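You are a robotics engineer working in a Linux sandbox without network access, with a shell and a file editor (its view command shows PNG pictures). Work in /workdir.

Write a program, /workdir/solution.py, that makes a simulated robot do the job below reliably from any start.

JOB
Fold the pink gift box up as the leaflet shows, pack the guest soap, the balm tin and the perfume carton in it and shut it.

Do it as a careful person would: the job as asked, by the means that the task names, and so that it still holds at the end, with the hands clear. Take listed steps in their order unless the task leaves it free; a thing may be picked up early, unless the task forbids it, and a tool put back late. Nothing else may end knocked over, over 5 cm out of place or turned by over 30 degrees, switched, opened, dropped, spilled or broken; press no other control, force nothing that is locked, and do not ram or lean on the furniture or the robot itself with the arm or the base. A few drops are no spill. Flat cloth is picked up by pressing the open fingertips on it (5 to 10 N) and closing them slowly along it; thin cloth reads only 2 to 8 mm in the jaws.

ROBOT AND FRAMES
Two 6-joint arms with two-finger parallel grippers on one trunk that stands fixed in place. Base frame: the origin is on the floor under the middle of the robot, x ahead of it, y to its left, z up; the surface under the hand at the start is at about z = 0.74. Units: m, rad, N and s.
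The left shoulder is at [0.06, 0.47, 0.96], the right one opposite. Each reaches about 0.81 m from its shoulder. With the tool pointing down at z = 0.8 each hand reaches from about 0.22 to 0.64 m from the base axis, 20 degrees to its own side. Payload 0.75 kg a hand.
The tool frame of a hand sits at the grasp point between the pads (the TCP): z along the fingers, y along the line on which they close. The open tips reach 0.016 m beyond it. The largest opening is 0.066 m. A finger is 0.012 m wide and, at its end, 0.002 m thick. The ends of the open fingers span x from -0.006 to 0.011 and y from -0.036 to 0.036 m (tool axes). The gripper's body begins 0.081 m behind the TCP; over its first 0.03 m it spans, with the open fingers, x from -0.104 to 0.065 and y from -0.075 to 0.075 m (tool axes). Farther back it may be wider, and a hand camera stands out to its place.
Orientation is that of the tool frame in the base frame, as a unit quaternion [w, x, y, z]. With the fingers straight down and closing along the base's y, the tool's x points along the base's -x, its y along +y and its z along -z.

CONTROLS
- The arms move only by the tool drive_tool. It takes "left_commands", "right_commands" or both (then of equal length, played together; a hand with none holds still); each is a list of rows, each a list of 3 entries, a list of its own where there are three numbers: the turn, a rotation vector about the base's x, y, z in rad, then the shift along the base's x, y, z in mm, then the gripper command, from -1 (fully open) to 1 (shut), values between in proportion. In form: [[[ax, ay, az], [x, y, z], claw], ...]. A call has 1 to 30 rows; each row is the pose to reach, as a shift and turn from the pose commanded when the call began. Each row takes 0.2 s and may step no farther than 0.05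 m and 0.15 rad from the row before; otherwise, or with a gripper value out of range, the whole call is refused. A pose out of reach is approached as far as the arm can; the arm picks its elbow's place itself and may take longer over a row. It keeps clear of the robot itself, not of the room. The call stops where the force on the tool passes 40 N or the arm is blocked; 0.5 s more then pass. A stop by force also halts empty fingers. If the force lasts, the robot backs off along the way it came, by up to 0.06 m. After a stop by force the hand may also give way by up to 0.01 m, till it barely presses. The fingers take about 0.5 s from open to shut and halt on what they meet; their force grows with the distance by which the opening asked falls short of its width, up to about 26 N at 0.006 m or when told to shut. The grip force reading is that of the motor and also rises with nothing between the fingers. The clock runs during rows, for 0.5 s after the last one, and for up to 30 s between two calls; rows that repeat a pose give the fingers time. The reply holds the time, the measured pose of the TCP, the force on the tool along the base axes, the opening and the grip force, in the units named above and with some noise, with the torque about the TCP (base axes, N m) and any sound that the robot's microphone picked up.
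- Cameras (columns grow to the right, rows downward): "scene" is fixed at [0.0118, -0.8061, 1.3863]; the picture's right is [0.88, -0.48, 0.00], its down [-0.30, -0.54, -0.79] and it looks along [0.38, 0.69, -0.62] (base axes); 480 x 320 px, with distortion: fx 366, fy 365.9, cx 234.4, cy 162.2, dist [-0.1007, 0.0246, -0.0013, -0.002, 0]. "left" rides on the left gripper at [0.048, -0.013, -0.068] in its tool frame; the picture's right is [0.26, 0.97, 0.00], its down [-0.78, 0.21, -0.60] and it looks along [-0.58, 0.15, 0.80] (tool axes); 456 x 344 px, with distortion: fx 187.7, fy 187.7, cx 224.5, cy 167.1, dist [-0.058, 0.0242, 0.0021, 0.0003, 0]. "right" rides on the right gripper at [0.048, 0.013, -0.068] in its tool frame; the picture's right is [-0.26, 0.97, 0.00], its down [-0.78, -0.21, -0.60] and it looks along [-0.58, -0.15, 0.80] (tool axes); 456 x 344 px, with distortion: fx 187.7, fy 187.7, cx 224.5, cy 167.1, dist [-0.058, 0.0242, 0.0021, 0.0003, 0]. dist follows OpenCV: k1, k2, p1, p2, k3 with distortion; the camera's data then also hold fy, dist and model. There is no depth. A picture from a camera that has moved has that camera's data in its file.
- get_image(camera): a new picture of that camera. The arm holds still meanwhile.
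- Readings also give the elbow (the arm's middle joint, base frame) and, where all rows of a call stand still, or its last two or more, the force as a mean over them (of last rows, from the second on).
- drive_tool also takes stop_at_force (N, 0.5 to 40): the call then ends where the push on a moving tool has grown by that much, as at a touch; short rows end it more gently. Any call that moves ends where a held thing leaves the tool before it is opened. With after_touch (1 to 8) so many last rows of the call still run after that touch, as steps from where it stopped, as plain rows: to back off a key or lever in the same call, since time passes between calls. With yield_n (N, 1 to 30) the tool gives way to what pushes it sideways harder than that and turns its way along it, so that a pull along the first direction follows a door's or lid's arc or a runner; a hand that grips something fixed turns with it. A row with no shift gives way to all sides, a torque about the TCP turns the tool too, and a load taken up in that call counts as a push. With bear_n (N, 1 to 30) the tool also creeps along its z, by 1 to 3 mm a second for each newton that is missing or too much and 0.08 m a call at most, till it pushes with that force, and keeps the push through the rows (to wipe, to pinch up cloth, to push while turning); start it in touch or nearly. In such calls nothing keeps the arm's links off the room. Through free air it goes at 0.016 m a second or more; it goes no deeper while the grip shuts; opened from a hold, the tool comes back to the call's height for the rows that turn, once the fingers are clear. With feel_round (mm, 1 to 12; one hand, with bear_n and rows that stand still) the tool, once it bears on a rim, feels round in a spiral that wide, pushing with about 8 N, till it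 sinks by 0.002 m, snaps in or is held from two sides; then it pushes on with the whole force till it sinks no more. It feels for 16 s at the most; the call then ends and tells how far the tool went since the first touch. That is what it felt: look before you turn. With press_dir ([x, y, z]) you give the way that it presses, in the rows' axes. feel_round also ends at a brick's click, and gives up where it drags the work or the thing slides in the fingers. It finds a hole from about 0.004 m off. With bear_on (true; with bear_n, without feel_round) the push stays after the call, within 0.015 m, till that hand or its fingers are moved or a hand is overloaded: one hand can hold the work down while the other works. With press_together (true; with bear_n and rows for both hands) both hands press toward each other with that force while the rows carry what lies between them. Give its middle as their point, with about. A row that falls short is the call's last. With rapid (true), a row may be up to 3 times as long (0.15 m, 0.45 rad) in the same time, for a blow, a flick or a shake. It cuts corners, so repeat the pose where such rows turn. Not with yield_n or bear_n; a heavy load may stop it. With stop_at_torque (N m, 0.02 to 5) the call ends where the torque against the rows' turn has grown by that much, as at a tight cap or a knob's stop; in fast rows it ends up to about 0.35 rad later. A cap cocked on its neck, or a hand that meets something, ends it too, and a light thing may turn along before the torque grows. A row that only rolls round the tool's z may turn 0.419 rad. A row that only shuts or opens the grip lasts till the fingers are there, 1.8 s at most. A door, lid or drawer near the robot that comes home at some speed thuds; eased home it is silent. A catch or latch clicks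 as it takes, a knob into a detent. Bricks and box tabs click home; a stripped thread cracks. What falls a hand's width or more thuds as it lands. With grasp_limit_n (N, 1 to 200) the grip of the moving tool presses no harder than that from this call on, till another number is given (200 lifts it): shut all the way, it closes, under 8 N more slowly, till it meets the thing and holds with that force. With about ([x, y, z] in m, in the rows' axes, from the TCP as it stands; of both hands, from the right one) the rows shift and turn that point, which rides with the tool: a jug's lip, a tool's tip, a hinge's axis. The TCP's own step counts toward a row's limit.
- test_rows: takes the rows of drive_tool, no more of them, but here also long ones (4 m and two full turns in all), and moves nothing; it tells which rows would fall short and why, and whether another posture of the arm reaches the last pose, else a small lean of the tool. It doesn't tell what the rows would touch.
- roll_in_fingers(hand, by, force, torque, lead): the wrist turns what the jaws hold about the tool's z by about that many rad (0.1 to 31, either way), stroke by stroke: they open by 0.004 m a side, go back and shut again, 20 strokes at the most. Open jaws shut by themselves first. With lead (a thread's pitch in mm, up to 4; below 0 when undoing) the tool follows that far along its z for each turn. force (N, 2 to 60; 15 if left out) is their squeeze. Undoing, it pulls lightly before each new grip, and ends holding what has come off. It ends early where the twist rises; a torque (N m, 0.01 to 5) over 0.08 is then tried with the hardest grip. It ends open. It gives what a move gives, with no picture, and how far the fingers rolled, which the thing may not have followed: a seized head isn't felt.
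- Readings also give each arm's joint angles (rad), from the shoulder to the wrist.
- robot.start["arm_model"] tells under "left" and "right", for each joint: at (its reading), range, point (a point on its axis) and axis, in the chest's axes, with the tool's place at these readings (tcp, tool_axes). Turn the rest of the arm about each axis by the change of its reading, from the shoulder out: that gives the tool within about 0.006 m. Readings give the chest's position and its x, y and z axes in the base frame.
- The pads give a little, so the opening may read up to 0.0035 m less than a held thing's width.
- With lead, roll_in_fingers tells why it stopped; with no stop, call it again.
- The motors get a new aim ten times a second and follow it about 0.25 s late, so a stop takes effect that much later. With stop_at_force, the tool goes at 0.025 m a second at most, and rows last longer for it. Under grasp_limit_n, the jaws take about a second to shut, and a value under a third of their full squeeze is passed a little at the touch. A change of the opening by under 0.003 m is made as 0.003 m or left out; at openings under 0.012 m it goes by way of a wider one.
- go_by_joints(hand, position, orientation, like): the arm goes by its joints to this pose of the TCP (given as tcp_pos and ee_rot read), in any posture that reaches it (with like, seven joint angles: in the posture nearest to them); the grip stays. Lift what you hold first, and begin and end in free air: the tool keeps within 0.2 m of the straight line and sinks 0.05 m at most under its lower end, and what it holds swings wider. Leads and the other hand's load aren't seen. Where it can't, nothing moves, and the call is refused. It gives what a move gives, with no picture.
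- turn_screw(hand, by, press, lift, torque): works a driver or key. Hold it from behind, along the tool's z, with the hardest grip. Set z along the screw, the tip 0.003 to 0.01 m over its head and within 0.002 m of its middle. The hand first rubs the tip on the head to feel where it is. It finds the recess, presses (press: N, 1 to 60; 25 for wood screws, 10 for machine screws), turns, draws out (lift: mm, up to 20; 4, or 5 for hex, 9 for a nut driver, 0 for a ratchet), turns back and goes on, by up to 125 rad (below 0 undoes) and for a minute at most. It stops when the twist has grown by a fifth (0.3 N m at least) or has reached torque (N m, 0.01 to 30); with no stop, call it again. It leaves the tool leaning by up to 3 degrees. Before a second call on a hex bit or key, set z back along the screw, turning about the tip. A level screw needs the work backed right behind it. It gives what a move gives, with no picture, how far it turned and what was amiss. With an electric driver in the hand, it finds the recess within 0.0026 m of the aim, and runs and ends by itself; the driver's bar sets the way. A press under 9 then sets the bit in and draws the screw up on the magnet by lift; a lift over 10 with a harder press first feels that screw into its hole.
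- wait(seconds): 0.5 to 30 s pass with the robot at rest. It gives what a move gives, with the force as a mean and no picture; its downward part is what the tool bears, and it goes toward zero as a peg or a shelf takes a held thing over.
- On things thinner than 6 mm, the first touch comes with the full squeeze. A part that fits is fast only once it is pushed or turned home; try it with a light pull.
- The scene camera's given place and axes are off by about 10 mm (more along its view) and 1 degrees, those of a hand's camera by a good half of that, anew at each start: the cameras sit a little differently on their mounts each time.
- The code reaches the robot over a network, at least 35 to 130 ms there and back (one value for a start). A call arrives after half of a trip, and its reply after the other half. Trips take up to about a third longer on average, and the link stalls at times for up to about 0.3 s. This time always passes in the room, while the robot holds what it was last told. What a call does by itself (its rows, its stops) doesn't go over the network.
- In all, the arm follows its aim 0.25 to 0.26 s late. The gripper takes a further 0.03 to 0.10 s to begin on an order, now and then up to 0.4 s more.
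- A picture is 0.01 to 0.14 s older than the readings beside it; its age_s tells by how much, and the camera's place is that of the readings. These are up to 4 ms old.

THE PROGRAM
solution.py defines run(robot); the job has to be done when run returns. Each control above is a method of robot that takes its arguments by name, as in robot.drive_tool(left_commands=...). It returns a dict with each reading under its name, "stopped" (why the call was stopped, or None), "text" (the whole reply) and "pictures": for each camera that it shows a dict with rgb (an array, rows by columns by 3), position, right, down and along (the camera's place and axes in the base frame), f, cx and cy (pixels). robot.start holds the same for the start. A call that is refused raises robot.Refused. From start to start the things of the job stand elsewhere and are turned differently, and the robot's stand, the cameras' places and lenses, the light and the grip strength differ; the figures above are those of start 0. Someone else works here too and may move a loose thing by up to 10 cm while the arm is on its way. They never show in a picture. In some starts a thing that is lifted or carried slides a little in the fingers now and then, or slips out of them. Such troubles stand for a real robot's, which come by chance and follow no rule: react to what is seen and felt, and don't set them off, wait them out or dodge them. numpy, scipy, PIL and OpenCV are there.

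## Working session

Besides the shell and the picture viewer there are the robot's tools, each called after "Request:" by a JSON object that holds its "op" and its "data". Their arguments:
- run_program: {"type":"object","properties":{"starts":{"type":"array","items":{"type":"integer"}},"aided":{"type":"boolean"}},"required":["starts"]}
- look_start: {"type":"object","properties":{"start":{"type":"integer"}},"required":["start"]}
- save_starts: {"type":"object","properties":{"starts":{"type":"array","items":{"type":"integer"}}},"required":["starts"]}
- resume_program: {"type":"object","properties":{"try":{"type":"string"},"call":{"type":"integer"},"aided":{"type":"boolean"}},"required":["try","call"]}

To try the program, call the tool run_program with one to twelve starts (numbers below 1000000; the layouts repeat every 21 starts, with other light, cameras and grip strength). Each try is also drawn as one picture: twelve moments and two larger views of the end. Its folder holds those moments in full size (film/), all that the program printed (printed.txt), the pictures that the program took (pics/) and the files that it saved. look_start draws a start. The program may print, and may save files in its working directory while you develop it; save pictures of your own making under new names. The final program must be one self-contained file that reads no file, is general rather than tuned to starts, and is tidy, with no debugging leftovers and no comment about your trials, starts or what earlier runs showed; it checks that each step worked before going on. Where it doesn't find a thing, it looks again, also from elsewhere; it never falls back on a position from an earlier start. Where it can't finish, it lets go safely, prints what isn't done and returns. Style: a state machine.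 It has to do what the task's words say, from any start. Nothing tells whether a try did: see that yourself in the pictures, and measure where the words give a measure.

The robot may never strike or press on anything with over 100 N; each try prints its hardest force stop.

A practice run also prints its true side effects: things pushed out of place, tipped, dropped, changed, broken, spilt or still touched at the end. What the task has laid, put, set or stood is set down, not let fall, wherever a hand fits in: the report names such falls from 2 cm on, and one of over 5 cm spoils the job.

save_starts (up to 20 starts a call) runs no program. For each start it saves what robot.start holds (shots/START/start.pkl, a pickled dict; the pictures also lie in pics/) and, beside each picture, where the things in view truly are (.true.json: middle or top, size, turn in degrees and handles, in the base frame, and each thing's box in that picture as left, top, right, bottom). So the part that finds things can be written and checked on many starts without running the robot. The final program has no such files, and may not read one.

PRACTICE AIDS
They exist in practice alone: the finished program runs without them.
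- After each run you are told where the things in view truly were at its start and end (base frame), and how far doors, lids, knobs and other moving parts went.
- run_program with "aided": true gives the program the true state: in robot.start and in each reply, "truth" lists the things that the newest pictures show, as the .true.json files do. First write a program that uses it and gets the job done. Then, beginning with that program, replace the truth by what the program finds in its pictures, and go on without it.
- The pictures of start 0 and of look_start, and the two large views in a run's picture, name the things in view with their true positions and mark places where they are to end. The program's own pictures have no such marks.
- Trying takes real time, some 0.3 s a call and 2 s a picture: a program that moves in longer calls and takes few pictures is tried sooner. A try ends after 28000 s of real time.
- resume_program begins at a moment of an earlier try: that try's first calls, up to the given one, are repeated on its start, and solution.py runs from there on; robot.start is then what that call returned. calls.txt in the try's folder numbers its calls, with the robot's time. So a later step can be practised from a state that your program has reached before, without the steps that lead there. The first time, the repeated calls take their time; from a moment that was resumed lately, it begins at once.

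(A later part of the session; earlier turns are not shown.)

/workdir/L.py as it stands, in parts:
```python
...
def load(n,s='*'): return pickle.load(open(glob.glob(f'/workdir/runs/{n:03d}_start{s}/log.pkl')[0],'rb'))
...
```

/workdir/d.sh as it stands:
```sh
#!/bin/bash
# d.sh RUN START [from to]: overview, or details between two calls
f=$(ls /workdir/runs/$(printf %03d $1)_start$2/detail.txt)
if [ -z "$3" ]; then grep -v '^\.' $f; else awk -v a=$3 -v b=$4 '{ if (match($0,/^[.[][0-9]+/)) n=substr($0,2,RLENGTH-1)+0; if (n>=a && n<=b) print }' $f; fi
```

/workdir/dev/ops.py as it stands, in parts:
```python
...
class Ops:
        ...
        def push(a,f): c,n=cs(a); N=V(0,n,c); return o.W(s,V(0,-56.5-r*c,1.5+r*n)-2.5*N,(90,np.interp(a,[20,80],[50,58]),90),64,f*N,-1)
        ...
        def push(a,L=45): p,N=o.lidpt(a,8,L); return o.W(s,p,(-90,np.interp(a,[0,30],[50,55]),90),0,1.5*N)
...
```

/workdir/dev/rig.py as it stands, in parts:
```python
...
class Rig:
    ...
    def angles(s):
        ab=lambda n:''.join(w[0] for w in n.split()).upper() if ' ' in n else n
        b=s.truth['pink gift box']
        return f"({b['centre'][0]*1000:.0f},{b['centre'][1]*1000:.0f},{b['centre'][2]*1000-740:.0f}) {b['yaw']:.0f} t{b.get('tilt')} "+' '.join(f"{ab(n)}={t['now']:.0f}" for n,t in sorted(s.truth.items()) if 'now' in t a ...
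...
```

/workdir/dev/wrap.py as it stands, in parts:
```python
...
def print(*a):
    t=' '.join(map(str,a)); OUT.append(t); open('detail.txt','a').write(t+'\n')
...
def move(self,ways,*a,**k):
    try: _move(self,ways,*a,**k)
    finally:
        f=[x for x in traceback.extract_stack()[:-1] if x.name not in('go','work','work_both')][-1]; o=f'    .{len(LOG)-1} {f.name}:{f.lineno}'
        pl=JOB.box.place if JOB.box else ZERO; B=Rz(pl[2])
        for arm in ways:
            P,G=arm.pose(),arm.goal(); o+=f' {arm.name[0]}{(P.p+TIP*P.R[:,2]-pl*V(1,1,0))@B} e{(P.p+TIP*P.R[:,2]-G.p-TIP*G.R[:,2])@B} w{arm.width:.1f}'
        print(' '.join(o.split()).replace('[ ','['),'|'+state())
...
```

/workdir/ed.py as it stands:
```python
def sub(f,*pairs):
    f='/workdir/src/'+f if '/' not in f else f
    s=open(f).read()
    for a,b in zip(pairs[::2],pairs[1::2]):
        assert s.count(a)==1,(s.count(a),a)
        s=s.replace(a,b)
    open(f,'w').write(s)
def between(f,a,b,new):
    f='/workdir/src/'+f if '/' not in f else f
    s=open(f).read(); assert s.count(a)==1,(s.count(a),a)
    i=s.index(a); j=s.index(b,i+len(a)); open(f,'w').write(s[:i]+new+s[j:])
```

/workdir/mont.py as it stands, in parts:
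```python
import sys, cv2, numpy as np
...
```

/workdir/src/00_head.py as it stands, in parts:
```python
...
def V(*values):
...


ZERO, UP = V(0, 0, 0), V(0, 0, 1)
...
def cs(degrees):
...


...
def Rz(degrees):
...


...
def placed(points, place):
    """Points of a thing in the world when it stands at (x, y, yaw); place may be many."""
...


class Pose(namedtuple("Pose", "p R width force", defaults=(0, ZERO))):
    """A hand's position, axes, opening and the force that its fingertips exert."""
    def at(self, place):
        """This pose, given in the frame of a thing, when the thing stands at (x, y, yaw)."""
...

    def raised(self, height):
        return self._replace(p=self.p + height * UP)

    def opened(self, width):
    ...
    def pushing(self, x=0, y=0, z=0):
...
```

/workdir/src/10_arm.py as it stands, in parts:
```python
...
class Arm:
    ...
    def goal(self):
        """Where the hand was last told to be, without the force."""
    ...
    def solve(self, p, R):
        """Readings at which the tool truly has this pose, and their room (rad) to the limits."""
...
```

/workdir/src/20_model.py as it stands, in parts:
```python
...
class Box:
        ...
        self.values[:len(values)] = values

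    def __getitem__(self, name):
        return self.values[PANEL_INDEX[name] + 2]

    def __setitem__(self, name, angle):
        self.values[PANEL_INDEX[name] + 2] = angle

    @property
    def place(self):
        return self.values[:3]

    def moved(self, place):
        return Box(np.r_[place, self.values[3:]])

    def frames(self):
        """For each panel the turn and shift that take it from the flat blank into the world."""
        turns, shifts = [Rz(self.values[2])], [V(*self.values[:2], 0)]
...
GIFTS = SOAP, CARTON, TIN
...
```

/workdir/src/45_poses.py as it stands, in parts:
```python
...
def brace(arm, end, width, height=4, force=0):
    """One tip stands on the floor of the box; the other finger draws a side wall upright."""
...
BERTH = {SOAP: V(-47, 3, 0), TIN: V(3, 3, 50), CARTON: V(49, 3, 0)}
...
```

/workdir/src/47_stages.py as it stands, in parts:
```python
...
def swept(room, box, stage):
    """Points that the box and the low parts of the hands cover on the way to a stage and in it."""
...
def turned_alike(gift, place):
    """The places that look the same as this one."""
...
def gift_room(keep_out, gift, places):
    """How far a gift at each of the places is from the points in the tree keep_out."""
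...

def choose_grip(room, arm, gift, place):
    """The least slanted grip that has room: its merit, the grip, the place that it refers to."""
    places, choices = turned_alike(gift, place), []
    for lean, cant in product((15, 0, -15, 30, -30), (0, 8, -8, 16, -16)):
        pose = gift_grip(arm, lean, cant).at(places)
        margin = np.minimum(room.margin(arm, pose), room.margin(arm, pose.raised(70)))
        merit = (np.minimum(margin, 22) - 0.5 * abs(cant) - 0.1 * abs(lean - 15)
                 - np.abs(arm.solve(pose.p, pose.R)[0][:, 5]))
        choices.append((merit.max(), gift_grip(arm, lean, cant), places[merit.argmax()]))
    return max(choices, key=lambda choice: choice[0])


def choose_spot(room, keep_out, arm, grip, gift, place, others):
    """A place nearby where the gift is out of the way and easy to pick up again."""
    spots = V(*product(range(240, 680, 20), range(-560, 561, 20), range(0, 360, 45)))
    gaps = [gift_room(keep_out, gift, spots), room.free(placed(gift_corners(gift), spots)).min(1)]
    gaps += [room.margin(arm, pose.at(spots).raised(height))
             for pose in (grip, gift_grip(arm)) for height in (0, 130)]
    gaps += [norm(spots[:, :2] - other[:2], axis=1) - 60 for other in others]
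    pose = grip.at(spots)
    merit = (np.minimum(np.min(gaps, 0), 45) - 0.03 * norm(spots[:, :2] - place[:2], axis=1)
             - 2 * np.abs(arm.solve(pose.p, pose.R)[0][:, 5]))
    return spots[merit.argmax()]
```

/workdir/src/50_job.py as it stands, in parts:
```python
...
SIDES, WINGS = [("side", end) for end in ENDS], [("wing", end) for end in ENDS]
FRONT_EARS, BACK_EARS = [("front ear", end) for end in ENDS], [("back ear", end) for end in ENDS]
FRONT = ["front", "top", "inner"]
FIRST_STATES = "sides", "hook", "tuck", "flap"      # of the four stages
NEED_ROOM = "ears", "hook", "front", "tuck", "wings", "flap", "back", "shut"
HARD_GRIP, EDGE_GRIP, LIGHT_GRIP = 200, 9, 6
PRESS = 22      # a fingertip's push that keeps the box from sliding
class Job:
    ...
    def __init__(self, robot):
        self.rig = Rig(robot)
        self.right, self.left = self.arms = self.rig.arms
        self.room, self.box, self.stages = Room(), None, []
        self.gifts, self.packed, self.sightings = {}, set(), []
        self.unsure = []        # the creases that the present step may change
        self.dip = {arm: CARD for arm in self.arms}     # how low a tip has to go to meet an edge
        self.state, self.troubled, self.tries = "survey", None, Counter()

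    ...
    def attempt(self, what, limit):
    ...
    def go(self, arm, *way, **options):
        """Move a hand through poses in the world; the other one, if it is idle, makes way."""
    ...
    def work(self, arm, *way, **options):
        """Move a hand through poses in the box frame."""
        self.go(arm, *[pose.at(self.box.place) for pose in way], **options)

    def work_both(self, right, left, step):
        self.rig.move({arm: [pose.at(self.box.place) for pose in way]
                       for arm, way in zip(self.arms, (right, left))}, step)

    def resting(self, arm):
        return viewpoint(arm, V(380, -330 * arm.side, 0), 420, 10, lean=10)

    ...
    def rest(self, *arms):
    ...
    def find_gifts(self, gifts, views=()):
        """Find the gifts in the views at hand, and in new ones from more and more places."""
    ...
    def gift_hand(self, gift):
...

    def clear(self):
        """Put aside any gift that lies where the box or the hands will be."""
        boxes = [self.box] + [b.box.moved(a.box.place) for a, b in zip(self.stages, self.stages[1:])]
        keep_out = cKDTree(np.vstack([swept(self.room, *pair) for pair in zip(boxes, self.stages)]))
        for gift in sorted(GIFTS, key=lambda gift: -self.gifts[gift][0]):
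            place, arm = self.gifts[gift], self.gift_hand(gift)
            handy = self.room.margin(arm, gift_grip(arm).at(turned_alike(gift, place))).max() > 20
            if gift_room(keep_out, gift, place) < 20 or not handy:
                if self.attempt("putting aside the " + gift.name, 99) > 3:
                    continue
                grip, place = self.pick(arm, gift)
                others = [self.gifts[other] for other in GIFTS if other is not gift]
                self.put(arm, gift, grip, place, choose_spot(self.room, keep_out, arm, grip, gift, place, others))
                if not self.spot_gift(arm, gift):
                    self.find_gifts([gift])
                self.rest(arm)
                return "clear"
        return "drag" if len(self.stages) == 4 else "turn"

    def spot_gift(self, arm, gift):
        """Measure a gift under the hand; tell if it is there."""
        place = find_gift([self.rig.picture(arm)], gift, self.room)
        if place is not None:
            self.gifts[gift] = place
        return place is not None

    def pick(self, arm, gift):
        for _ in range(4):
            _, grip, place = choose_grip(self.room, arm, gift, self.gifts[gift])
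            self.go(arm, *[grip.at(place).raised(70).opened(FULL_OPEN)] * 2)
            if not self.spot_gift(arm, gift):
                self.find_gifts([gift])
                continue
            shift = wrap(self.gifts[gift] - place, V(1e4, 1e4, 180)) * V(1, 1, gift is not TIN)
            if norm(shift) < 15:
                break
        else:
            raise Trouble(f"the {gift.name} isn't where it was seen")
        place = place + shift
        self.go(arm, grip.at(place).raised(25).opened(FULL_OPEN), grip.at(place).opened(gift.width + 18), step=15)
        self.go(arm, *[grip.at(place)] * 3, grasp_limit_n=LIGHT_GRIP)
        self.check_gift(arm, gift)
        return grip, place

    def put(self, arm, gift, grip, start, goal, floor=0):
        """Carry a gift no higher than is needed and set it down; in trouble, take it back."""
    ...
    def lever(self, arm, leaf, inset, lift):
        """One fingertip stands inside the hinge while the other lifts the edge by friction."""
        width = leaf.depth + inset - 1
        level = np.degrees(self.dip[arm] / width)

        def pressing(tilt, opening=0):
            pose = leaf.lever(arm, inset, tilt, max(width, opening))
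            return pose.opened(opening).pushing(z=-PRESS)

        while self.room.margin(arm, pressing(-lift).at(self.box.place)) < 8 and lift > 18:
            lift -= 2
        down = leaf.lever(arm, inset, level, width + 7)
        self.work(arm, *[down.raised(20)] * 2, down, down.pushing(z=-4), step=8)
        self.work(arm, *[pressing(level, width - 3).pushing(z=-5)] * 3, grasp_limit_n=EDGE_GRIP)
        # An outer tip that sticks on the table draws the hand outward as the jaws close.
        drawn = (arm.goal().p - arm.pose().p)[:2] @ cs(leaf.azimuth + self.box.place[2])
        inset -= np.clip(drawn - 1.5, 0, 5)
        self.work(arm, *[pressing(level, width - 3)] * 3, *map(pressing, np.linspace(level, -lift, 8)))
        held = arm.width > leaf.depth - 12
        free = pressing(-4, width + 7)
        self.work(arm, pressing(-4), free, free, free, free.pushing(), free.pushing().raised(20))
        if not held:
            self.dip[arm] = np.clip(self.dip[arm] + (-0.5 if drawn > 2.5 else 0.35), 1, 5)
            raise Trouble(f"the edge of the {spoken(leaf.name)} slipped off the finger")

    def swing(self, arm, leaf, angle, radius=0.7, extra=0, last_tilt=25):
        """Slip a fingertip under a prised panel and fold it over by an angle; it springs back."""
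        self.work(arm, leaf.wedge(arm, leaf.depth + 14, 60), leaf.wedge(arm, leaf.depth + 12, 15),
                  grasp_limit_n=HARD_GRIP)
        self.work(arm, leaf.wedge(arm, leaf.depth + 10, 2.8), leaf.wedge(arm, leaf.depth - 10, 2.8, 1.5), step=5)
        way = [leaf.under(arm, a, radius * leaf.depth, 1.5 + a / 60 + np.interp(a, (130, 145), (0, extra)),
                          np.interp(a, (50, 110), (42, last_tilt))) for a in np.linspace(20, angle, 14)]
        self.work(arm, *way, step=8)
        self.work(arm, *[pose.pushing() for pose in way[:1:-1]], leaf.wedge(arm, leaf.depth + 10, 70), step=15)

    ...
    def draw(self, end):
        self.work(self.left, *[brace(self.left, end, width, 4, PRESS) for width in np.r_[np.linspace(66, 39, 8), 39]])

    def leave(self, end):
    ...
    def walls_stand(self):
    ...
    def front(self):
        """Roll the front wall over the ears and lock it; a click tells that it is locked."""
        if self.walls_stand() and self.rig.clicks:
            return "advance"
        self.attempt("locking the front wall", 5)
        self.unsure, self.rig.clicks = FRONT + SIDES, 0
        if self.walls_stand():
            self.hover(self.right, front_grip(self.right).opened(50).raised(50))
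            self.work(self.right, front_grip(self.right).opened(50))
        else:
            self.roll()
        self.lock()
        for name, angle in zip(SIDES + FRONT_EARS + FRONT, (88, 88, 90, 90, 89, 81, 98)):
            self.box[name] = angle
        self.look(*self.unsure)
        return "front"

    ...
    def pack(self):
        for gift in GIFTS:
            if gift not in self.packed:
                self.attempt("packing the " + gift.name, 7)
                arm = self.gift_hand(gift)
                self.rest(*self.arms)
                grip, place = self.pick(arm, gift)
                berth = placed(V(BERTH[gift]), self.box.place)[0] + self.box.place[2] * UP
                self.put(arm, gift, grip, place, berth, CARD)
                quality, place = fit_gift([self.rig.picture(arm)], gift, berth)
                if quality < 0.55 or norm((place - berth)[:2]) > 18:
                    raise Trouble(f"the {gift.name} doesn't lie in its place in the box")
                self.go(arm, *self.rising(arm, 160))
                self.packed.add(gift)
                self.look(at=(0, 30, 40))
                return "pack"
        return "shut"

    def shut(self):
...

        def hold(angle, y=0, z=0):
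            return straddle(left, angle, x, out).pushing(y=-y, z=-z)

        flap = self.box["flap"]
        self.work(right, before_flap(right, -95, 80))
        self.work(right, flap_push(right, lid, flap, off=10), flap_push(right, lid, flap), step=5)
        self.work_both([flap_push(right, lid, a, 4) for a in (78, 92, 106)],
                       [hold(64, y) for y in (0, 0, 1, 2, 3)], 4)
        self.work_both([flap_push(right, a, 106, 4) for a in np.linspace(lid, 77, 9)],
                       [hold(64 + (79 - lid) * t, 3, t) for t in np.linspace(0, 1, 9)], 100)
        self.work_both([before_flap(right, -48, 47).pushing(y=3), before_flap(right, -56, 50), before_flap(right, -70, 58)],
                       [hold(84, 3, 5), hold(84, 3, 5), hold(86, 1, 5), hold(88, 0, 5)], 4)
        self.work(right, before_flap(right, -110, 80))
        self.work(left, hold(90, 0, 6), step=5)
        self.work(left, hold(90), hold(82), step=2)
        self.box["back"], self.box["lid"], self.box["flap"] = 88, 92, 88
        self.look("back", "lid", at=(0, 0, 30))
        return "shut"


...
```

```bash
cd /workdir && cat > t.py <<'EOF'
from ed import *
between('47_stages.py','def choose_grip(','def choose_spot(','''def carry_room(room, arm, grip, places):
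    """The room that a hand has for bringing a gift to each of the places."""
    pose = grip.at(places)
    return np.minimum(room.margin(arm, pose), room.margin(arm, pose.raised(130)))


def choose_grip(room, arm, gift, place, goal=None):
    """The least slanted grip that has room, if possible at the goal too, and its frame."""
    places, choices = turned_alike(gift, place), []
    for lean, cant in product((15, 0, -15, 30, -30), (0, 8, -8, 16, -16)):
        grip = gift_grip(arm, lean, cant)
        pose = grip.at(places)
        margin = np.minimum(room.margin(arm, pose), room.margin(arm, pose.raised(70)))
        merit = (np.minimum(margin, 22) - 0.5 * abs(cant) - 0.1 * abs(lean - 15)
                 - np.abs(arm.solve(pose.p, pose.R)[0][:, 5]))
        if goal is not None:
            merit += 12 * (carry_room(room, arm, grip, goal) > 10)
        choices.append((merit.max(), grip, places[merit.argmax()]))
    return max(choices, key=lambda choice: choice[0])[1:]


''')
sub('47_stages.py','''    gaps += [room.margin(arm, pose.at(spots).raised(height))
             for pose in (grip, gift_grip(arm)) for height in (0, 130)]
''','''    gaps += [carry_room(room, arm, pose, spots) for pose in (grip, gift_grip(arm))]
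''')
between('50_job.py','    def clear(self):','    def spot_gift(','''    def keep_out(self):
        """A tree of the points that the box and the hands will cover in the stages to come."""
        boxes = [self.box] + [stage.box.moved(before.box.place)
                              for before, stage in zip(self.stages, self.stages[1:])]
        return cKDTree(np.vstack([swept(self.room, *pair) for pair in zip(boxes, self.stages)]))

    def clear(self):
        """Put aside any gift that lies where the box or the hands will be."""
        keep_out = self.keep_out()
        for gift in sorted(GIFTS, key=lambda gift: -self.gifts[gift][0]):
            place, arm = self.gifts[gift], self.gift_hand(gift)
            handy = self.room.margin(arm, gift_grip(arm).at(turned_alike(gift, place))).max() > 20
            if gift_room(keep_out, gift, place) < 20 or not handy:
                if self.attempt("putting aside the " + gift.name, 99) < 4:
                    self.put_aside(arm, gift, *self.pick(arm, gift))
                    return "clear"
        return "drag" if len(self.stages) == 4 else "turn"

    def put_aside(self, arm, gift, grip, place):
        others = [self.gifts[other] for other in GIFTS if other is not gift]
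        spot = choose_spot(self.room, self.keep_out(), arm, grip, gift, place, others)
        self.put(arm, gift, grip, place, spot)
        if not self.spot_gift(arm, gift):
            self.find_gifts([gift])
        self.rest(arm)

''')
sub('50_job.py','''    def pick(self, arm, gift):
        for _ in range(4):
            _, grip, place = choose_grip(self.room, arm, gift, self.gifts[gift])
''','''    def pick(self, arm, gift, goal=None):
        """Take hold of a gift where it is seen to lie; gives the grip and its frame."""
        for _ in range(4):
            grip, place = choose_grip(self.room, arm, gift, self.gifts[gift], goal)
''',
'''                grip, place = self.pick(arm, gift)
                berth = placed(V(BERTH[gift]), self.box.place)[0] + self.box.place[2] * UP
''','''                berth = placed(V(BERTH[gift]), self.box.place)[0] + self.box.place[2] * UP
                grip, place = self.pick(arm, gift, berth)
                if carry_room(self.room, arm, grip, berth) <= 10:
                    self.put_aside(arm, gift, grip, place)
                    return "pack"
''',
# ground
'''        self.state, self.troubled, self.tries''','''        self.ground = {arm: 0.0 for arm in self.arms}   # the height at which it feels the table
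        self.state, self.troubled, self.tries''',
'''        self.go(arm, *[pose.at(self.box.place) for pose in way], **options)

    def work_both(self, right, left, step):
        self.rig.move({arm: [pose.at(self.box.place) for pose in way]
                       for arm, way in zip(self.arms, (right, left))}, step)
''','''        self.go(arm, *self.on_box(arm, way), **options)

    def work_both(self, *ways, step):
        self.rig.move({arm: self.on_box(arm, way) for arm, way in zip(self.arms, ways)}, step)

    def on_box(self, arm, way):
        return [pose.at(self.box.place).raised(self.ground[arm]) for pose in way]
''',
'for y in (0, 0, 1, 2, 3)], 4)','for y in (0, 0, 1, 2, 3)], step=4)',
'np.linspace(0, 1, 9)], 100)','np.linspace(0, 1, 9)], step=100)',
'hold(88, 0, 5)], 4)','hold(88, 0, 5)], step=4)',
# lever
'''        self.work(arm, *[pressing(level, width - 3).pushing(z=-5)] * 3, grasp_limit_n=EDGE_GRIP)
        # An outer tip that sticks on the table draws the hand outward as the jaws close.
        drawn = (arm.goal().p - arm.pose().p)[:2] @ cs(leaf.azimuth + self.box.place[2])
        inset -= np.clip(drawn - 1.5, 0, 5)
''','''        for level in (level, level - 1):
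            self.work(arm, *[pressing(level, width - 3).pushing(z=-5)] * 3, grasp_limit_n=EDGE_GRIP)
            # An outer tip that sticks on the table draws the hand outward as the jaws close.
            drawn = self.shortfall(arm)[:2] @ cs(leaf.azimuth)
            if arm.width + drawn < width + 2.3:
                break
        inset -= np.clip(drawn - 1.5, 0, 5)
        self.ground[arm] = np.clip(self.ground[arm] - 0.6 * (self.shortfall(arm)[2] + 0.5), -2, 3)
''',
'''    def resting(self, arm):''','''    def shortfall(self, arm):
        """How far a hand is from where it was told to be, in the box frame."""
        return (arm.goal().p - arm.pose().p) @ Rz(self.box.place[2])

    def resting(self, arm):''',
'''        self.work(arm, *way, step=8)
        self.work(arm, *[pose.pushing() for pose in way[:1:-1]]''','''        self.work(arm, *way[:5], step=8)
        shifts = np.linspace(np.clip(self.shortfall(arm), -8, 8), ZERO, 10)
        self.work(arm, *map(Pose.shifted, way[4:], shifts), step=8)
        self.work(arm, *[pose.pushing() for pose in way[:1:-1]]''',
# draw
'''        self.work(self.left, *[brace(self.left, end, width, 4, PRESS) for width in np.r_[np.linspace(66, 39, 8), 39]])
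''','''        # Drawing the left wall drags the tip toward the shoulder, which adds to its push.
        forces = np.linspace(PRESS, PRESS - 7 * (end < 0), 9)
        self.work(self.left, *[brace(self.left, end, width, 4, force)
                               for width, force in zip(np.r_[np.linspace(66, 39, 8), 39], forces)])
''',
'''        if self.walls_stand() and self.rig.clicks:
            return "advance"
''','''        if self.walls_stand() and self.rig.clicks:
            self.box.update(LOCKED)
            return "advance"
''',
'''        for name, angle in zip(SIDES + FRONT_EARS + FRONT, (88, 88, 90, 90, 89, 81, 98)):
            self.box[name] = angle
''','''        self.box.update(LOCKED)
''',
'''FIRST_STATES =''','''LOCKED = dict(zip(SIDES + FRONT_EARS + FRONT, (89, 89, 90, 90, 89, 84, 95)))
FIRST_STATES =''')
sub('20_model.py','''    @property
    def place''','''    def update(self, angles):
        for name, angle in angles.items():
            self[name] = angle

    @property
    def place''')
sub('00_head.py','''    def raised(self, height):
        return self._replace(p=self.p + height * UP)
''','''    def shifted(self, shift):
        return self._replace(p=self.p + shift)

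    def raised(self, height):
        return self.shifted(height * UP)
''')
EOF
python3 t.py && ./mk.sh src/*.py dev/wrap.py dev/x1.py && cat dev/x1.py && grep -n "clear\|STOP\|Trouble" runs/057_start30/detail.txt | head -8; ./d.sh 57 30 42 52 | cut -c1-150;  ./d.sh 57 8 42 52 | cut -c1-150
```

```text
20:[32] 44.4 clear
31:[42] 67.3 clear
36:Trouble at 'clear': the balm tin isn't in the fingers
43:[54] 91.3 clear
56:[66] 115.2 clear
187:[208] 405.2 clear
252:   STOP stopped in row 3 (right hand): the held thing left the tool; the commanded pose is now the measured one ['roll:1780', 'work:1326', 'go:1322', 'move:1990']
269:[285] 576.1 clear
[42] 67.3 clear
.42 pick:1491 l[-247.4 -121.1 77.4] e[1.4 0.2 -0.3] w65.5 |
  GIFT balm tin [297.8 240.8  -2.5] [-0.2 -3.2  0.5]
.44 pick:1501 l[-248.7 -121.8 8.9] e[0.2 -0.7 1.2] w61.4 |
.45 pick:1502 l[-248.2 -122.9 7.5] e[0.6 -1.8 -0.3] w0.0 |
Trouble at 'clear': the balm tin isn't in the fingers
[46] 78.0 recover
.46 let_go:1350 l[-265.1 -124.5 91.6] e[0.6 2.5 6.5] w0.0 |
.47 rest:1340 r[330.3 -112.4 304.3] e[1.1 -0.6 1.1] w65.9 |
.49 rest:1340 l[-353.5 -154.3 309.3] e[-1.1 -2.8 5. ] w65.9 |
.51 look:1376 r[95.4 -46.9 171.8] e[-1.9 0.7 -1.2] w65.9 l[-92.1 -58.7 173.5] e[-1.3 -0.2 0.6] w65.9 |
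  LOOK err[-3.6 -3.9 -0.4] mis 0.001  |
[42] 63.6 clear
.42 pick:1491 l[-199.9 45.9 79.4] e[2.3 -1.1 1.7] w65.9 |
  GIFT guest soap [304.6 183.    7.2] [-2.4  2.   0.2]
.44 pick:1501 l[-199.3 47. 8.5] e[1.3 0.1 0.8] w60.1 |
.45 pick:1502 l[-201.4 46. 6.2] e[-0.7 -0.9 -1.5] w41.6 |
   STOP stopped in row 5 (left hand): the held thing left the tool; the commanded pose is now the measured one ['clear:1474', 'put:1513', 'go:1322', '
.47 put:1513 l[-254.7 92.4 24.8] e[2.2 0.9 3.3] w0.0 |
Trouble at 'clear': stopped in row 5 (left hand): the held thing left the tool; the commanded pose is now the measured one
[48] 75.9 recover
.48 let_go:1350 l[-260.8 104.3 107.6] e[2.8 1. 4.3] w0.0 |
.49 rest:1340 r[173.4 -312.4 305.3] e[0. 2.9 1.9] w65.9 |
.51 rest:1340 l[-345.2 129. 308.6] e[-1.2 0.4 4.4] w65.9 |
```

```bash
cd /workdir && ./d.sh 57 8 52 62 | cut -c1-150; python3 - <<'EOF'
from L import *
for s,i in((8,46),(40,440)):
    L=load(57,s); l=L[i]; print(l['tool'],[[round(x) for x in r[1]] for r in l['k']['left_commands']][:10]); print(l['r']['text'][:330].replace('\n',' | '))
EOF
```

```text
.53 look:1376 r[23. -97.3 172.9] e[-0.1 -1. -0.3] w65.9 l[-119.3 26. 174.8] e[0.3 0. 1.6] w65.9 |
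  LOOK err[0.5 6.6 1. ] mis 0.002  |
[56] 89.3 clear
.56 pick:1491 l[-197.8 44.3 77.9] e[-0. 0.3 0.2] w65.9 |
  GIFT guest soap [305.2 199.5   2.8] [-3.8  6.5  1.8]
.58 pick:1491 l[-209.1 55.2 81. ] e[0.9 0.1 3.2] w65.9 |
  GIFT guest soap [304.8 195.7   2. ] [-4.2  2.7  1. ]
.60 pick:1501 l[-207.3 52.6 7.4] e[0.2 0.4 -0.3] w60.1 |
.61 pick:1502 l[-207.6 51.9 7.5] e[-0.1 -0.3 -0.3] w41.6 |
.62 put:1513 l[-336.6 155.7 21.5] e[0.3 0.5 -0.3] w41.6 |
drive_tool [[7, -7, 28], [5, 17, 24], [5, 36, 24], [5, 54, 23], [6, 73, 23], [6, 91, 22], [6, 110, 21], [6, 128, 21], [6, 147, 20], [6, 166, 20]]
clock: 75.1 | left_tcp_pos: [0.3055, 0.2409, 0.7789] | left_ee_rot: [0.075, 0.798, 0.595, -0.06] | left_wrist_force: [0.2, -1.3, 0.1] | left_torque: [0.0, 0.15, 0.01] | left_width: 0.0141 | left_finger_force: 0.1 | left_joint angles: [0.66, 0.314, 0.0, 2.253, 0.337, 0.483, -1.492] | left_elbow: [0.178, 0.3781, 1.227] | right_tcp_pos: [0.2749, -0.
drive_tool [[6, -7, 36], [5, -7, 54], [5, -7, 71], [4, -7, 88], [3, -7, 106], [4, -3, 123], [3, -3, 140], [-12, -20, 135], [-23, -35, 135], [-34, -50, 135]]
clock: 913.7 | left_tcp_pos: [0.5416, 0.2685, 0.8816] | left_ee_rot: [0.108, -0.087, 0.99, 0.027] | left_wrist_force: [2.1, -1.1, 1.0] | left_torque: [0.07, 0.19, 0.01] | left_width: 0.0227 | left_finger_force: 0.0 | left_joint angles: [0.457, 0.559, 0.0, 1.374, -0.182, 1.058, 0.709] | left_elbow: [0.2482, 0.378, 1.1832] | right_tcp_pos: [0.2747,
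```

Request:
{"op": "run_program", "data": {"starts": [2,5,6,7,9,10,12,13,15,18,20,27], "aided": true}}

```text
start 2: the program ran to its end; ended at 857 s after 361 calls; force stops 0; side effects: none; picture: runs/058_start2/film.png
truly, at the start (base frame, m): pink gift box middle [0.441, 0.003, 0.741], turned 124.0 degrees; guest soap middle [0.304, 0.18, 0.749], turned -79.0 degrees; pink gift box inside top [0.44, 0.002, 0.743], turned 124.0 degrees; balm tin middle [0.49, 0.268, 0.749], turned 35.0 degrees; perfume carton middle [0.381, -0.351, 0.75], turned -114.0 degrees; pink gift box lid middle [0.317, -0.08, 0.741], turned to -0.0 degrees (shut 90.0, open 0.0); pink gift box lid flap middle [0.261, -0.118, 0.741], turned to 0.0 degrees (shut 90.0, open 0.0); pink gift box left lid wing middle [0.369, -0.162, 0.741], turned to 0.0 degrees (shut 90.0, open 0.0); pink gift box back wall middle [0.377, -0.04, 0.741], turned to -0.0 degrees (shut 90.0, open 0.0); pink gift box left back ear middle [0.437, -0.129, 0.741], turned to 0.0 degrees (shut 90.0, open 0.0); pink gift box right front ear middle [0.447, 0.136, 0.741], turned to -0.0 degrees (shut 90.0, open 0.0); pink gift box right side middle [0.381, 0.092, 0.741], turned to 0.0 degrees (shut 90.0, open 0.0); pink gift box right lid wing middle [0.261, -0.001, 0.741], turned to 0.0 degrees (shut 90.0, open 0.0); pink gift box right back ear middle [0.318, 0.049, 0.741], turned to 0.0 degrees (shut 90.0, open 0.0); pink gift box left side middle [0.501, -0.086, 0.741], turned to 0.0 degrees (shut 90.0, open 0.0); pink gift box front wall middle [0.505, 0.046, 0.741], turned to -0.0 degrees (shut 90.0, open 0.0)
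truly, at the end (base frame, m): pink gift box middle [0.292, -0.005, 0.741], turned -88.0 degrees; guest soap middle [0.302, 0.313, 0.749], turned 0.0 degrees; pink gift box inside top [0.293, -0.004, 0.743], turned -88.0 degrees; balm tin middle [0.518, 0.295, 0.749], turned 60.0 degrees; perfume carton middle [0.381, -0.351, 0.75], turned -114.0 degrees; pink gift box right side middle [0.295, -0.09, 0.762], turned to 91.5 degrees (shut 90.0, open 0.0); pink gift box left side middle [0.288, 0.082, 0.762], turned to 88.5 degrees (shut 90.0, open 0.0); pink gift box left back ear middle [0.349, 0.062, 0.762], turned to 73.7 degrees (shut 90.0, open 0.0); pink gift box right back ear middle [0.35, -0.065, 0.761], turned to 84.2 degrees (shut 90.0, open 0.0); pink gift box left lid wing middle [0.439, 0.098, 0.742], turned to 0.0 degrees (shut 90.0, open 0.0); pink gift box wall top middle [0.238, -0.007, 0.783], turned to 81.6 degrees (shut 90.0, open 0.0); pink gift box right lid wing middle [0.447, -0.095, 0.742], turned to 0.3 degrees (shut 90.0, open 0.0)
truly, parts that move: pink gift box lid turns from 90 (shut) to 0 (open) degrees: -0 at the start, -0.1 to 0.4 on the way, -0 at the end; pink gift box lid flap turns from 90 (shut) to 0 (open) degrees: 0 at the start, 0 to 0 on the way, 0 at the end; pink gift box left lid wing turns from 90 (shut) to 0 (open) degrees: 0 at the start, 0 to 0.1 on the way, 0 at the end; pink gift box back wall turns from 90 (shut) to 0 (open) degrees: -0 at the start, -0.7 to 2.4 on the way, 0.1 at the end; pink gift box left back ear turns from 90 (shut) to 0 (open) degrees: 0 at the start, -5.9 to 143.2 on the way, 73.7 at the end; pink gift box right front ear turns from 90 (shut) to 0 (open) degrees: -0 at the start, -5.6 to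 144.7 on the way, 89.5 at the end; pink gift box right side turns from 90 (shut) to 0 (open) degrees: 0 at the start, 0 to 138.2 on the way, 91.5 at the end; pink gift box right lid wing turns from 90 (shut) to 0 (open) degrees: 0 at the start, 0 to 0.3 on the way, 0.3 at the end
Gave up: 6 tries failed at: creasing the back ears. Not done: folding the box, packing the guest soap, packing the perfume carton, packing the balm tin, shutting the lid.
calls 362 pics 112 cpu 47 clock 856.8

start 5: the program ran to its end; ended at 1178 s after 498 calls; force stops 1, the hardest at 44 N; side effects: none; picture: runs/058_start5/film.png
truly, at the start (base frame, m): pink gift box middle [0.309, -0.066, 0.741], turned -108.0 degrees; guest soap middle [0.419, 0.157, 0.749], turned -12.0 degrees; pink gift box inside top [0.311, -0.067, 0.743], turned -108.0 degrees; balm tin middle [0.328, 0.148, 0.749], turned 69.0 degrees; perfume carton middle [0.537, -0.248, 0.75], turned -30.0 degrees; pink gift box right back ear middle [0.35, -0.191, 0.741], turned to 0.0 degrees (shut 90.0, open 0.0); pink gift box right lid wing middle [0.424, -0.205, 0.741], turned to 0.0 degrees (shut 90.0, open 0.0); pink gift box back wall middle [0.383, -0.09, 0.741], turned to -0.0 degrees (shut 90.0, open 0.0); pink gift box right side middle [0.277, -0.168, 0.741], turned to 0.0 degrees (shut 90.0, open 0.0); pink gift box lid middle [0.451, -0.112, 0.741], turned to -0.0 degrees (shut 90.0, open 0.0); pink gift box left side middle [0.342, 0.036, 0.741], turned to 0.0 degrees (shut 90.0, open 0.0); pink gift box lid flap middle [0.516, -0.132, 0.741], turned to 0.0 degrees (shut 90.0, open 0.0); pink gift box left front ear middle [0.267, 0.06, 0.741], turned to -0.0 degrees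 (shut 90.0, open 0.0); pink gift box left back ear middle [0.415, 0.012, 0.741], turned to 0.0 degrees (shut 90.0, open 0.0); pink gift box right front ear middle [0.201, -0.144, 0.741], turned to -0.0 degrees (shut 90.0, open 0.0); pink gift box left lid wing middle [0.483, -0.02, 0.741], turned to 0.0 degrees (shut 90.0, open 0.0)
truly, at the end (base frame, m): pink gift box middle [0.384, -0.015, 0.742], turned -2.0 degrees; pink gift box inside top [0.384, -0.013, 0.743], turned -2.0 degrees; pink gift box wall top middle [0.382, -0.068, 0.782], turned to 95.0 degrees (shut 90.0, open 0.0); pink gift box front wall middle [0.382, -0.072, 0.762], turned to 89.3 degrees (shut 90.0, open 0.0); pink gift box inner wall middle [0.382, -0.065, 0.762], turned to 84.0 degrees (shut 90.0, open 0.0); pink gift box lid flap middle [0.383, -0.06, 0.76], turned to 82.9 degrees (shut 90.0, open 0.0); pink gift box back wall middle [0.385, 0.043, 0.762], turned to 87.2 degrees (shut 90.0, open 0.0); pink gift box left side middle [0.297, -0.013, 0.762], turned to 89.8 degrees (shut 90.0, open 0.0); pink gift box left lid wing middle [0.303, -0.007, 0.764], turned to 92.9 degrees (shut 90.0, open 0.0); pink gift box lid middle [0.384, -0.008, 0.779], turned to 96.4 degrees (shut 90.0, open 0.0)
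truly, parts that move: pink gift box right back ear turns from 90 (shut) to 0 (open) degrees: 0 at the start, -5.8 to 172 on the way, 89.4 at the end; pink gift box right lid wing turns from 90 (shut) to 0 (open) degrees: 0 at the start, 0 to 172 on the way, 91.5 at the end; pink gift box back wall turns from 90 (shut) to 0 (open) degrees: -0 at the start, -0.7 to 91.1 on the way, 87.2 at the end; pink gift box right side turns from 90 (shut) to 0 (open) degrees: 0 at the start, 0 to 138.1 on the way, 90.7 at the end; pink gift box lid turns from 90 (shut) to 0 (open) degrees: -0 at the start, -0.4 to 96.4 on the way, 96.4 at the end; pink gift box left side turns from 90 (shut) to 0 (open) degrees: 0 at the start, 0 to 137 on the way, 89.8 at the end; pink gift box lid flap turns from 90 (shut) to 0 (open) degrees: 0 at the start, 0 to 119.8 on the way, 82.9 at the end; pink gift box left front ear turns from 90 (shut) to 0 (open) degrees: -0 at the start, -3.8 to 146.2 on the way, 89.5 at the end
The box is folded, packed and shut.
calls 499 pics 147 cpu 48 clock 1177.5

start 6: the program ran to its end; ended at 1246 s after 531 calls; force stops 0; side effects: none; picture: runs/058_start6/film.png
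truly, at the start (base frame, m): pink gift box middle [0.341, -0.109, 0.741], turned -76.0 degrees; guest soap middle [0.434, 0.21, 0.749], turned -133.0 degrees; pink gift box inside top [0.342, -0.109, 0.743], turned -76.0 degrees; balm tin middle [0.296, 0.112, 0.749], turned -87.0 degrees; perfume carton middle [0.32, -0.297, 0.75], turned -170.0 degrees; pink gift box right back ear middle [0.441, -0.195, 0.741], turned to 0.0 degrees (shut 90.0, open 0.0); pink gift box right side middle [0.366, -0.213, 0.741], turned to 0.0 degrees (shut 90.0, open 0.0); pink gift box right lid wing middle [0.511, -0.167, 0.741], turned to 0.0 degrees (shut 90.0, open 0.0); pink gift box left side middle [0.315, -0.005, 0.741], turned to 0.0 degrees (shut 90.0, open 0.0); pink gift box left front ear middle [0.239, -0.024, 0.741], turned to -0.0 degrees (shut 90.0, open 0.0); pink gift box left back ear middle [0.39, 0.013, 0.741], turned to 0.0 degrees (shut 90.0, open 0.0); pink gift box right front ear middle [0.29, -0.232, 0.741], turned to -0.0 degrees (shut 90.0, open 0.0); gift box leaflet middle [0.705, -0.141, 0.873], turned -94.0 degrees; pink gift box left lid wing middle [0.465, 0.021, 0.741], turned to 0.0 degrees (shut 90.0, open 0.0); pink gift box front wall middle [0.266, -0.128, 0.741], turned to -0.0 degrees (shut 90.0, open 0.0); pink gift box back wall middle [0.416, -0.091, 0.741], turned to -0.0 degrees (shut 90.0, open 0.0)
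truly, at the end (base frame, m): pink gift box inside top [0.38, -0.04, 0.743], turned -1.0 degrees; pink gift box wall top middle [0.379, -0.095, 0.782], turned to 95.0 degrees (shut 90.0, open 0.0); pink gift box front wall middle [0.379, -0.099, 0.762], turned to 89.3 degrees (shut 90.0, open 0.0); pink gift box inner wall middle [0.379, -0.092, 0.762], turned to 84.0 degrees (shut 90.0, open 0.0); pink gift box left side middle [0.294, -0.04, 0.762], turned to 90.1 degrees (shut 90.0, open 0.0); pink gift box lid middle [0.38, -0.035, 0.779], turned to 95.3 degrees (shut 90.0, open 0.0); pink gift box left lid wing middle [0.299, -0.035, 0.765], turned to 91.6 degrees (shut 90.0, open 0.0)
truly, parts that move: pink gift box right back ear turns from 90 (shut) to 0 (open) degrees: 0 at the start, -4.7 to 172 on the way, 95.8 at the end; pink gift box right side turns from 90 (shut) to 0 (open) degrees: 0 at the start, 0 to 137.6 on the way, 90.1 at the end; pink gift box right lid wing turns from 90 (shut) to 0 (open) degrees: 0 at the start, 0 to 172 on the way, 91.3 at the end; pink gift box left side turns from 90 (shut) to 0 (open) degrees: 0 at the start, 0 to 138.5 on the way, 90.1 at the end; pink gift box left front ear turns from 90 (shut) to 0 (open) degrees: -0 at the start, -6 to 145.5 on the way, 89.5 at the end; pink gift box left back ear turns from 90 (shut) to 0 (open) degrees: 0 at the start, -6 to 172 on the way, 95.8 at the end; pink gift box right front ear turns from 90 (shut) to 0 (open) degrees: -0 at the start, -4.7 to 148.2 on the way, 89.5 at the end; pink gift box left lid wing turns from 90 (shut) to 0 (open) degrees: 0 at the start, 0 to 172 on the way, 91.6 at the end
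The box is folded, packed and shut.
calls 532 pics 158 cpu 50 clock 1245.9

start 7: the program did not end by itself; ended at 638 s after 283 calls; force stops 0; side effects: none; picture: runs/058_start7/film.png
truly, at the start (base frame, m): pink gift box middle [0.358, -0.003, 0.741], turned -103.0 degrees; guest soap middle [0.497, 0.285, 0.749], turned 79.0 degrees; pink gift box inside top [0.36, -0.003, 0.743], turned -103.0 degrees; balm tin middle [0.397, 0.256, 0.749], turned 164.0 degrees; perfume carton middle [0.477, -0.241, 0.75], turned -8.0 degrees; pink gift box right side middle [0.335, -0.108, 0.741], turned to 0.0 degrees (shut 90.0, open 0.0); pink gift box right back ear middle [0.41, -0.124, 0.741], turned to 0.0 degrees (shut 90.0, open 0.0); pink gift box right front ear middle [0.258, -0.09, 0.741], turned to -0.0 degrees (shut 90.0, open 0.0); pink gift box back wall middle [0.434, -0.02, 0.741], turned to -0.0 degrees (shut 90.0, open 0.0); pink gift box front wall middle [0.283, 0.014, 0.741], turned to -0.0 degrees (shut 90.0, open 0.0); pink gift box wall top middle [0.26, 0.019, 0.741], turned to -0.0 degrees (shut 90.0, open 0.0); pink gift box right lid wing middle [0.485, -0.13, 0.741], turned to 0.0 degrees (shut 90.0, open 0.0); pink gift box inner wall middle [0.237, 0.024, 0.741], turned to 0.0 degrees (shut 90.0, open 0.0); pink gift box lid middle [0.504, -0.035, 0.741], turned to -0.0 degrees (shut 90.0, open 0.0); pink gift box left side middle [0.382, 0.102, 0.741], turned to 0.0 degrees (shut 90.0, open 0.0); pink gift box left back ear middle [0.456, 0.085, 0.741], turned to 0.0 degrees (shut 90.0, open 0.0)
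truly, at the end (base frame, m): pink gift box middle [0.405, 0.01, 0.742], turned 4.0 degrees; guest soap middle [0.497, 0.285, 0.749], turned 79.0 degrees; pink gift box inside top [0.405, 0.011, 0.743], turned 4.0 degrees; balm tin middle [0.585, 0.339, 0.749], turned -158.0 degrees; perfume carton middle [0.505, -0.301, 0.75], turned -91.0 degrees; pink gift box lid flap middle [0.391, 0.226, 0.742], turned to -0.0 degrees (shut 90.0, open 0.0); pink gift box left lid wing middle [0.298, 0.155, 0.742], turned to 0.1 degrees (shut 90.0, open 0.0); pink gift box lid middle [0.395, 0.159, 0.742], turned to 0.2 degrees (shut 90.0, open 0.0); pink gift box left back ear middle [0.336, 0.065, 0.762], turned to 74.7 degrees (shut 90.0, open 0.0); pink gift box right lid wing middle [0.492, 0.167, 0.742], turned to 0.3 degrees (shut 90.0, open 0.0); pink gift box wall top middle [0.408, -0.044, 0.783], turned to 82.2 degrees (shut 90.0, open 0.0); pink gift box back wall middle [0.4, 0.087, 0.742], turned to -0.0 degrees (shut 90.0, open 0.0); pink gift box front wall middle [0.408, -0.047, 0.762], turned to 89.3 degrees (shut 90.0, open 0.0); pink gift box inner wall middle [0.408, -0.04, 0.763], turned to 96.7 degrees (shut 90.0, open 0.0); pink gift box right back ear middle [0.465, 0.073, 0.762], turned to 73.4 degrees (shut 90.0, open 0.0)
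truly, parts that move: pink gift box right side turns from 90 (shut) to 0 (open) degrees: 0 at the start, 0 to 139 on the way, 88.4 at the end; pink gift box right back ear turns from 90 (shut) to 0 (open) degrees: 0 at the start, -7.1 to 142.7 on the way, 73.4 at the end; pink gift box right front ear turns from 90 (shut) to 0 (open) degrees: -0 at the start, -7.1 to 146 on the way, 89.5 at the end; pink gift box back wall turns from 90 (shut) to 0 (open) degrees: -0 at the start, -0.3 to 1 on the way, -0 at the end; pink gift box front wall turns from 90 (shut) to 0 (open) degrees: -0 at the start, -0.1 to 89.9 on the way, 89.3 at the end; pink gift box wall top turns from 90 (shut) to 0 (open) degrees: -0 at the start, -0 to 138.3 on the way, 82.2 at the end; pink gift box right lid wing turns from 90 (shut) to 0 (open) degrees: 0 at the start, 0 to 0.3 on the way, 0.3 at the end; pink gift box inner wall turns from 90 (shut) to 0 (open) degrees: 0 at the start, -1.1 to 108.5 on the way, 96.7 at the end

start 9: the program ran to its end; ended at 1103 s after 492 calls; force stops 0; side effects: none; picture: runs/058_start9/film.png
truly, at the start (base frame, m): pink gift box middle [0.409, -0.014, 0.741], turned -93.0 degrees; guest soap middle [0.355, 0.165, 0.749], turned -107.0 degrees; pink gift box inside top [0.41, -0.014, 0.743], turned -93.0 degrees; balm tin middle [0.298, 0.244, 0.749], turned 177.0 degrees; perfume carton middle [0.488, -0.275, 0.75], turned 97.0 degrees; pink gift box right front ear middle [0.324, -0.117, 0.741], turned to -0.0 degrees (shut 90.0, open 0.0); pink gift box left front ear middle [0.336, 0.097, 0.741], turned to -0.0 degrees (shut 90.0, open 0.0); pink gift box inner wall middle [0.284, -0.008, 0.741], turned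 to 0.0 degrees (shut 90.0, open 0.0); pink gift box wall top middle [0.308, -0.009, 0.741], turned to -0.0 degrees (shut 90.0, open 0.0); pink gift box front wall middle [0.332, -0.01, 0.741], turned to -0.0 degrees (shut 90.0, open 0.0); pink gift box left side middle [0.414, 0.093, 0.741], turned to 0.0 degrees (shut 90.0, open 0.0); pink gift box right side middle [0.403, -0.121, 0.741], turned to 0.0 degrees (shut 90.0, open 0.0); pink gift box left back ear middle [0.491, 0.089, 0.741], turned to 0.0 degrees (shut 90.0, open 0.0); pink gift box right back ear middle [0.48, -0.125, 0.741], turned to 0.0 degrees (shut 90.0, open 0.0); pink gift box back wall middle [0.486, -0.018, 0.741], turned to -0.0 degrees (shut 90.0, open 0.0); pink gift box left lid wing middle [0.565, 0.075, 0.741], turned to 0.0 degrees (shut 90.0, open 0.0)
truly, at the end (base frame, m): pink gift box inside top [0.388, -0.015, 0.743], turned -2.0 degrees; pink gift box wall top middle [0.386, -0.071, 0.782], turned to 95.0 degrees (shut 90.0, open 0.0); pink gift box front wall middle [0.386, -0.074, 0.762], turned to 89.3 degrees (shut 90.0, open 0.0); pink gift box inner wall middle [0.387, -0.067, 0.762], turned to 84.0 degrees (shut 90.0, open 0.0); pink gift box lid flap middle [0.387, -0.062, 0.762], turned to 84.1 degrees (shut 90.0, open 0.0); pink gift box left side middle [0.302, -0.015, 0.762], turned to 89.9 degrees (shut 90.0, open 0.0); pink gift box left lid wing middle [0.307, -0.009, 0.765], turned to 91.9 degrees (shut 90.0, open 0.0); pink gift box back wall middle [0.39, 0.04, 0.762], turned to 87.2 degrees (shut 90.0, open 0.0); pink gift box lid middle [0.388, -0.01, 0.78], turned to 95.4 degrees (shut 90.0, open 0.0)
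truly, parts that move: pink gift box right front ear turns from 90 (shut) to 0 (open) degrees: -0 at the start, -4.7 to 142.3 on the way, 89.5 at the end; pink gift box left front ear turns from 90 (shut) to 0 (open) degrees: -0 at the start, -5.1 to 143.5 on the way, 89.5 at the end; pink gift box inner wall turns from 90 (shut) to 0 (open) degrees: 0 at the start, 0 to 107.4 on the way, 84 at the end; pink gift box wall top turns from 90 (shut) to 0 (open) degrees: -0 at the start, -0 to 134 on the way, 95 at the end; pink gift box front wall turns from 90 (shut) to 0 (open) degrees: -0 at the start, -0.1 to 90.5 on the way, 89.3 at the end; pink gift box left side turns from 90 (shut) to 0 (open) degrees: 0 at the start, 0 to 138.2 on the way, 89.9 at the end; pink gift box right side turns from 90 (shut) to 0 (open) degrees: 0 at the start, 0 to 137.6 on the way, 90.3 at the end; pink gift box left back ear turns from 90 (shut) to 0 (open) degrees: 0 at the start, -5.1 to 172 on the way, 90.6 at the end
The box is folded, packed and shut.
calls 493 pics 147 cpu 47 clock 1102.9

start 10: the program did not end by itself; ended at 157 s after 87 calls; force stops 0; side effects: none; picture: runs/058_start10/film.png
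truly, at the start (base frame, m): pink gift box middle [0.381, 0.038, 0.741], turned -75.0 degrees; guest soap middle [0.328, 0.26, 0.749], turned -46.0 degrees; pink gift box inside top [0.382, 0.038, 0.743], turned -75.0 degrees; balm tin middle [0.474, 0.261, 0.749], turned -102.0 degrees; perfume carton middle [0.353, -0.164, 0.75], turned -97.0 degrees; pink gift box right front ear middle [0.332, -0.086, 0.741], turned to -0.0 degrees (shut 90.0, open 0.0); pink gift box right side middle [0.408, -0.066, 0.741], turned to 0.0 degrees (shut 90.0, open 0.0); pink gift box front wall middle [0.306, 0.018, 0.741], turned to -0.0 degrees (shut 90.0, open 0.0); pink gift box wall top middle [0.283, 0.012, 0.741], turned to -0.0 degrees (shut 90.0, open 0.0); pink gift box inner wall middle [0.26, 0.006, 0.741], turned to 0.0 degrees (shut 90.0, open 0.0); pink gift box right back ear middle [0.482, -0.046, 0.741], turned to 0.0 degrees (shut 90.0, open 0.0); pink gift box back wall middle [0.455, 0.057, 0.741], turned to -0.0 degrees (shut 90.0, open 0.0); pink gift box left front ear middle [0.277, 0.121, 0.741], turned to -0.0 degrees (shut 90.0, open 0.0); pink gift box left side middle [0.353, 0.141, 0.741], turned to 0.0 degrees (shut 90.0, open 0.0); pink gift box right lid wing middle [0.552, -0.017, 0.741], turned to 0.0 degrees (shut 90.0, open 0.0); pink gift box lid middle [0.525, 0.076, 0.741], turned to -0.0 degrees (shut 90.0, open 0.0)
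truly, at the end (base frame, m): pink gift box middle [0.374, 0.014, 0.742], turned -88.0 degrees; guest soap middle [0.288, 0.362, 0.749], turned 134.0 degrees; pink gift box inside top [0.376, 0.014, 0.743], turned -88.0 degrees; balm tin middle [0.503, 0.32, 0.749], turned -122.0 degrees; perfume carton middle [0.559, -0.181, 0.75], turned -45.0 degrees; pink gift box right front ear middle [0.299, -0.096, 0.742], turned to 0.0 degrees (shut 90.0, open 0.0); pink gift box right side middle [0.378, -0.093, 0.742], turned to 0.0 degrees (shut 90.0, open 0.0); pink gift box front wall middle [0.297, 0.011, 0.742], turned to 0.0 degrees (shut 90.0, open 0.0); pink gift box wall top middle [0.273, 0.01, 0.742], turned to -0.0 degrees (shut 90.0, open 0.0); pink gift box inner wall middle [0.25, 0.009, 0.742], turned to -0.0 degrees (shut 90.0, open 0.0); pink gift box right back ear middle [0.455, -0.09, 0.742], turned to 0.0 degrees (shut 90.0, open 0.0); pink gift box back wall middle [0.451, 0.017, 0.742], turned to 0.0 degrees (shut 90.0, open 0.0); pink gift box left front ear middle [0.291, 0.118, 0.742], turned to 0.0 degrees (shut 90.0, open 0.0); pink gift box left side middle [0.37, 0.121, 0.742], turned to 0.0 degrees (shut 90.0, open 0.0); pink gift box right lid wing middle [0.529, -0.077, 0.742], turned to 0.0 degrees (shut 90.0, open 0.0); pink gift box lid middle [0.523, 0.019, 0.742], turned to -0.0 degrees (shut 90.0, open 0.0)
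truly, parts that move: pink gift box right front ear turns from 90 (shut) to 0 (open) degrees: -0 at the start, -0 to -0 on the way, 0 at the end; pink gift box right side turns from 90 (shut) to 0 (open) degrees: 0 at the start, 0 to 0 on the way, 0 at the end; pink gift box front wall turns from 90 (shut) to 0 (open) degrees: -0 at the start, -0 to -0 on the way, 0 at the end; pink gift box wall top turns from 90 (shut) to 0 (open) degrees: -0 at the start, -0 to -0 on the way, -0 at the end; pink gift box inner wall turns from 90 (shut) to 0 (open) degrees: 0 at the start, 0 to 0 on the way, -0 at the end; pink gift box right back ear turns from 90 (shut) to 0 (open) degrees: 0 at the start, 0 to 0 on the way, 0 at the end; pink gift box back wall turns from 90 (shut) to 0 (open) degrees: -0 at the start, -0 to -0 on the way, 0 at the end; pink gift box left front ear turns from 90 (shut) to 0 (open) degrees: -0 at the start, -0 to -0 on the way, 0 at the end

start 12: the program ran to its end; ended at 1176 s after 524 calls; force stops 0; side effects: none; picture: runs/058_start12/film.png
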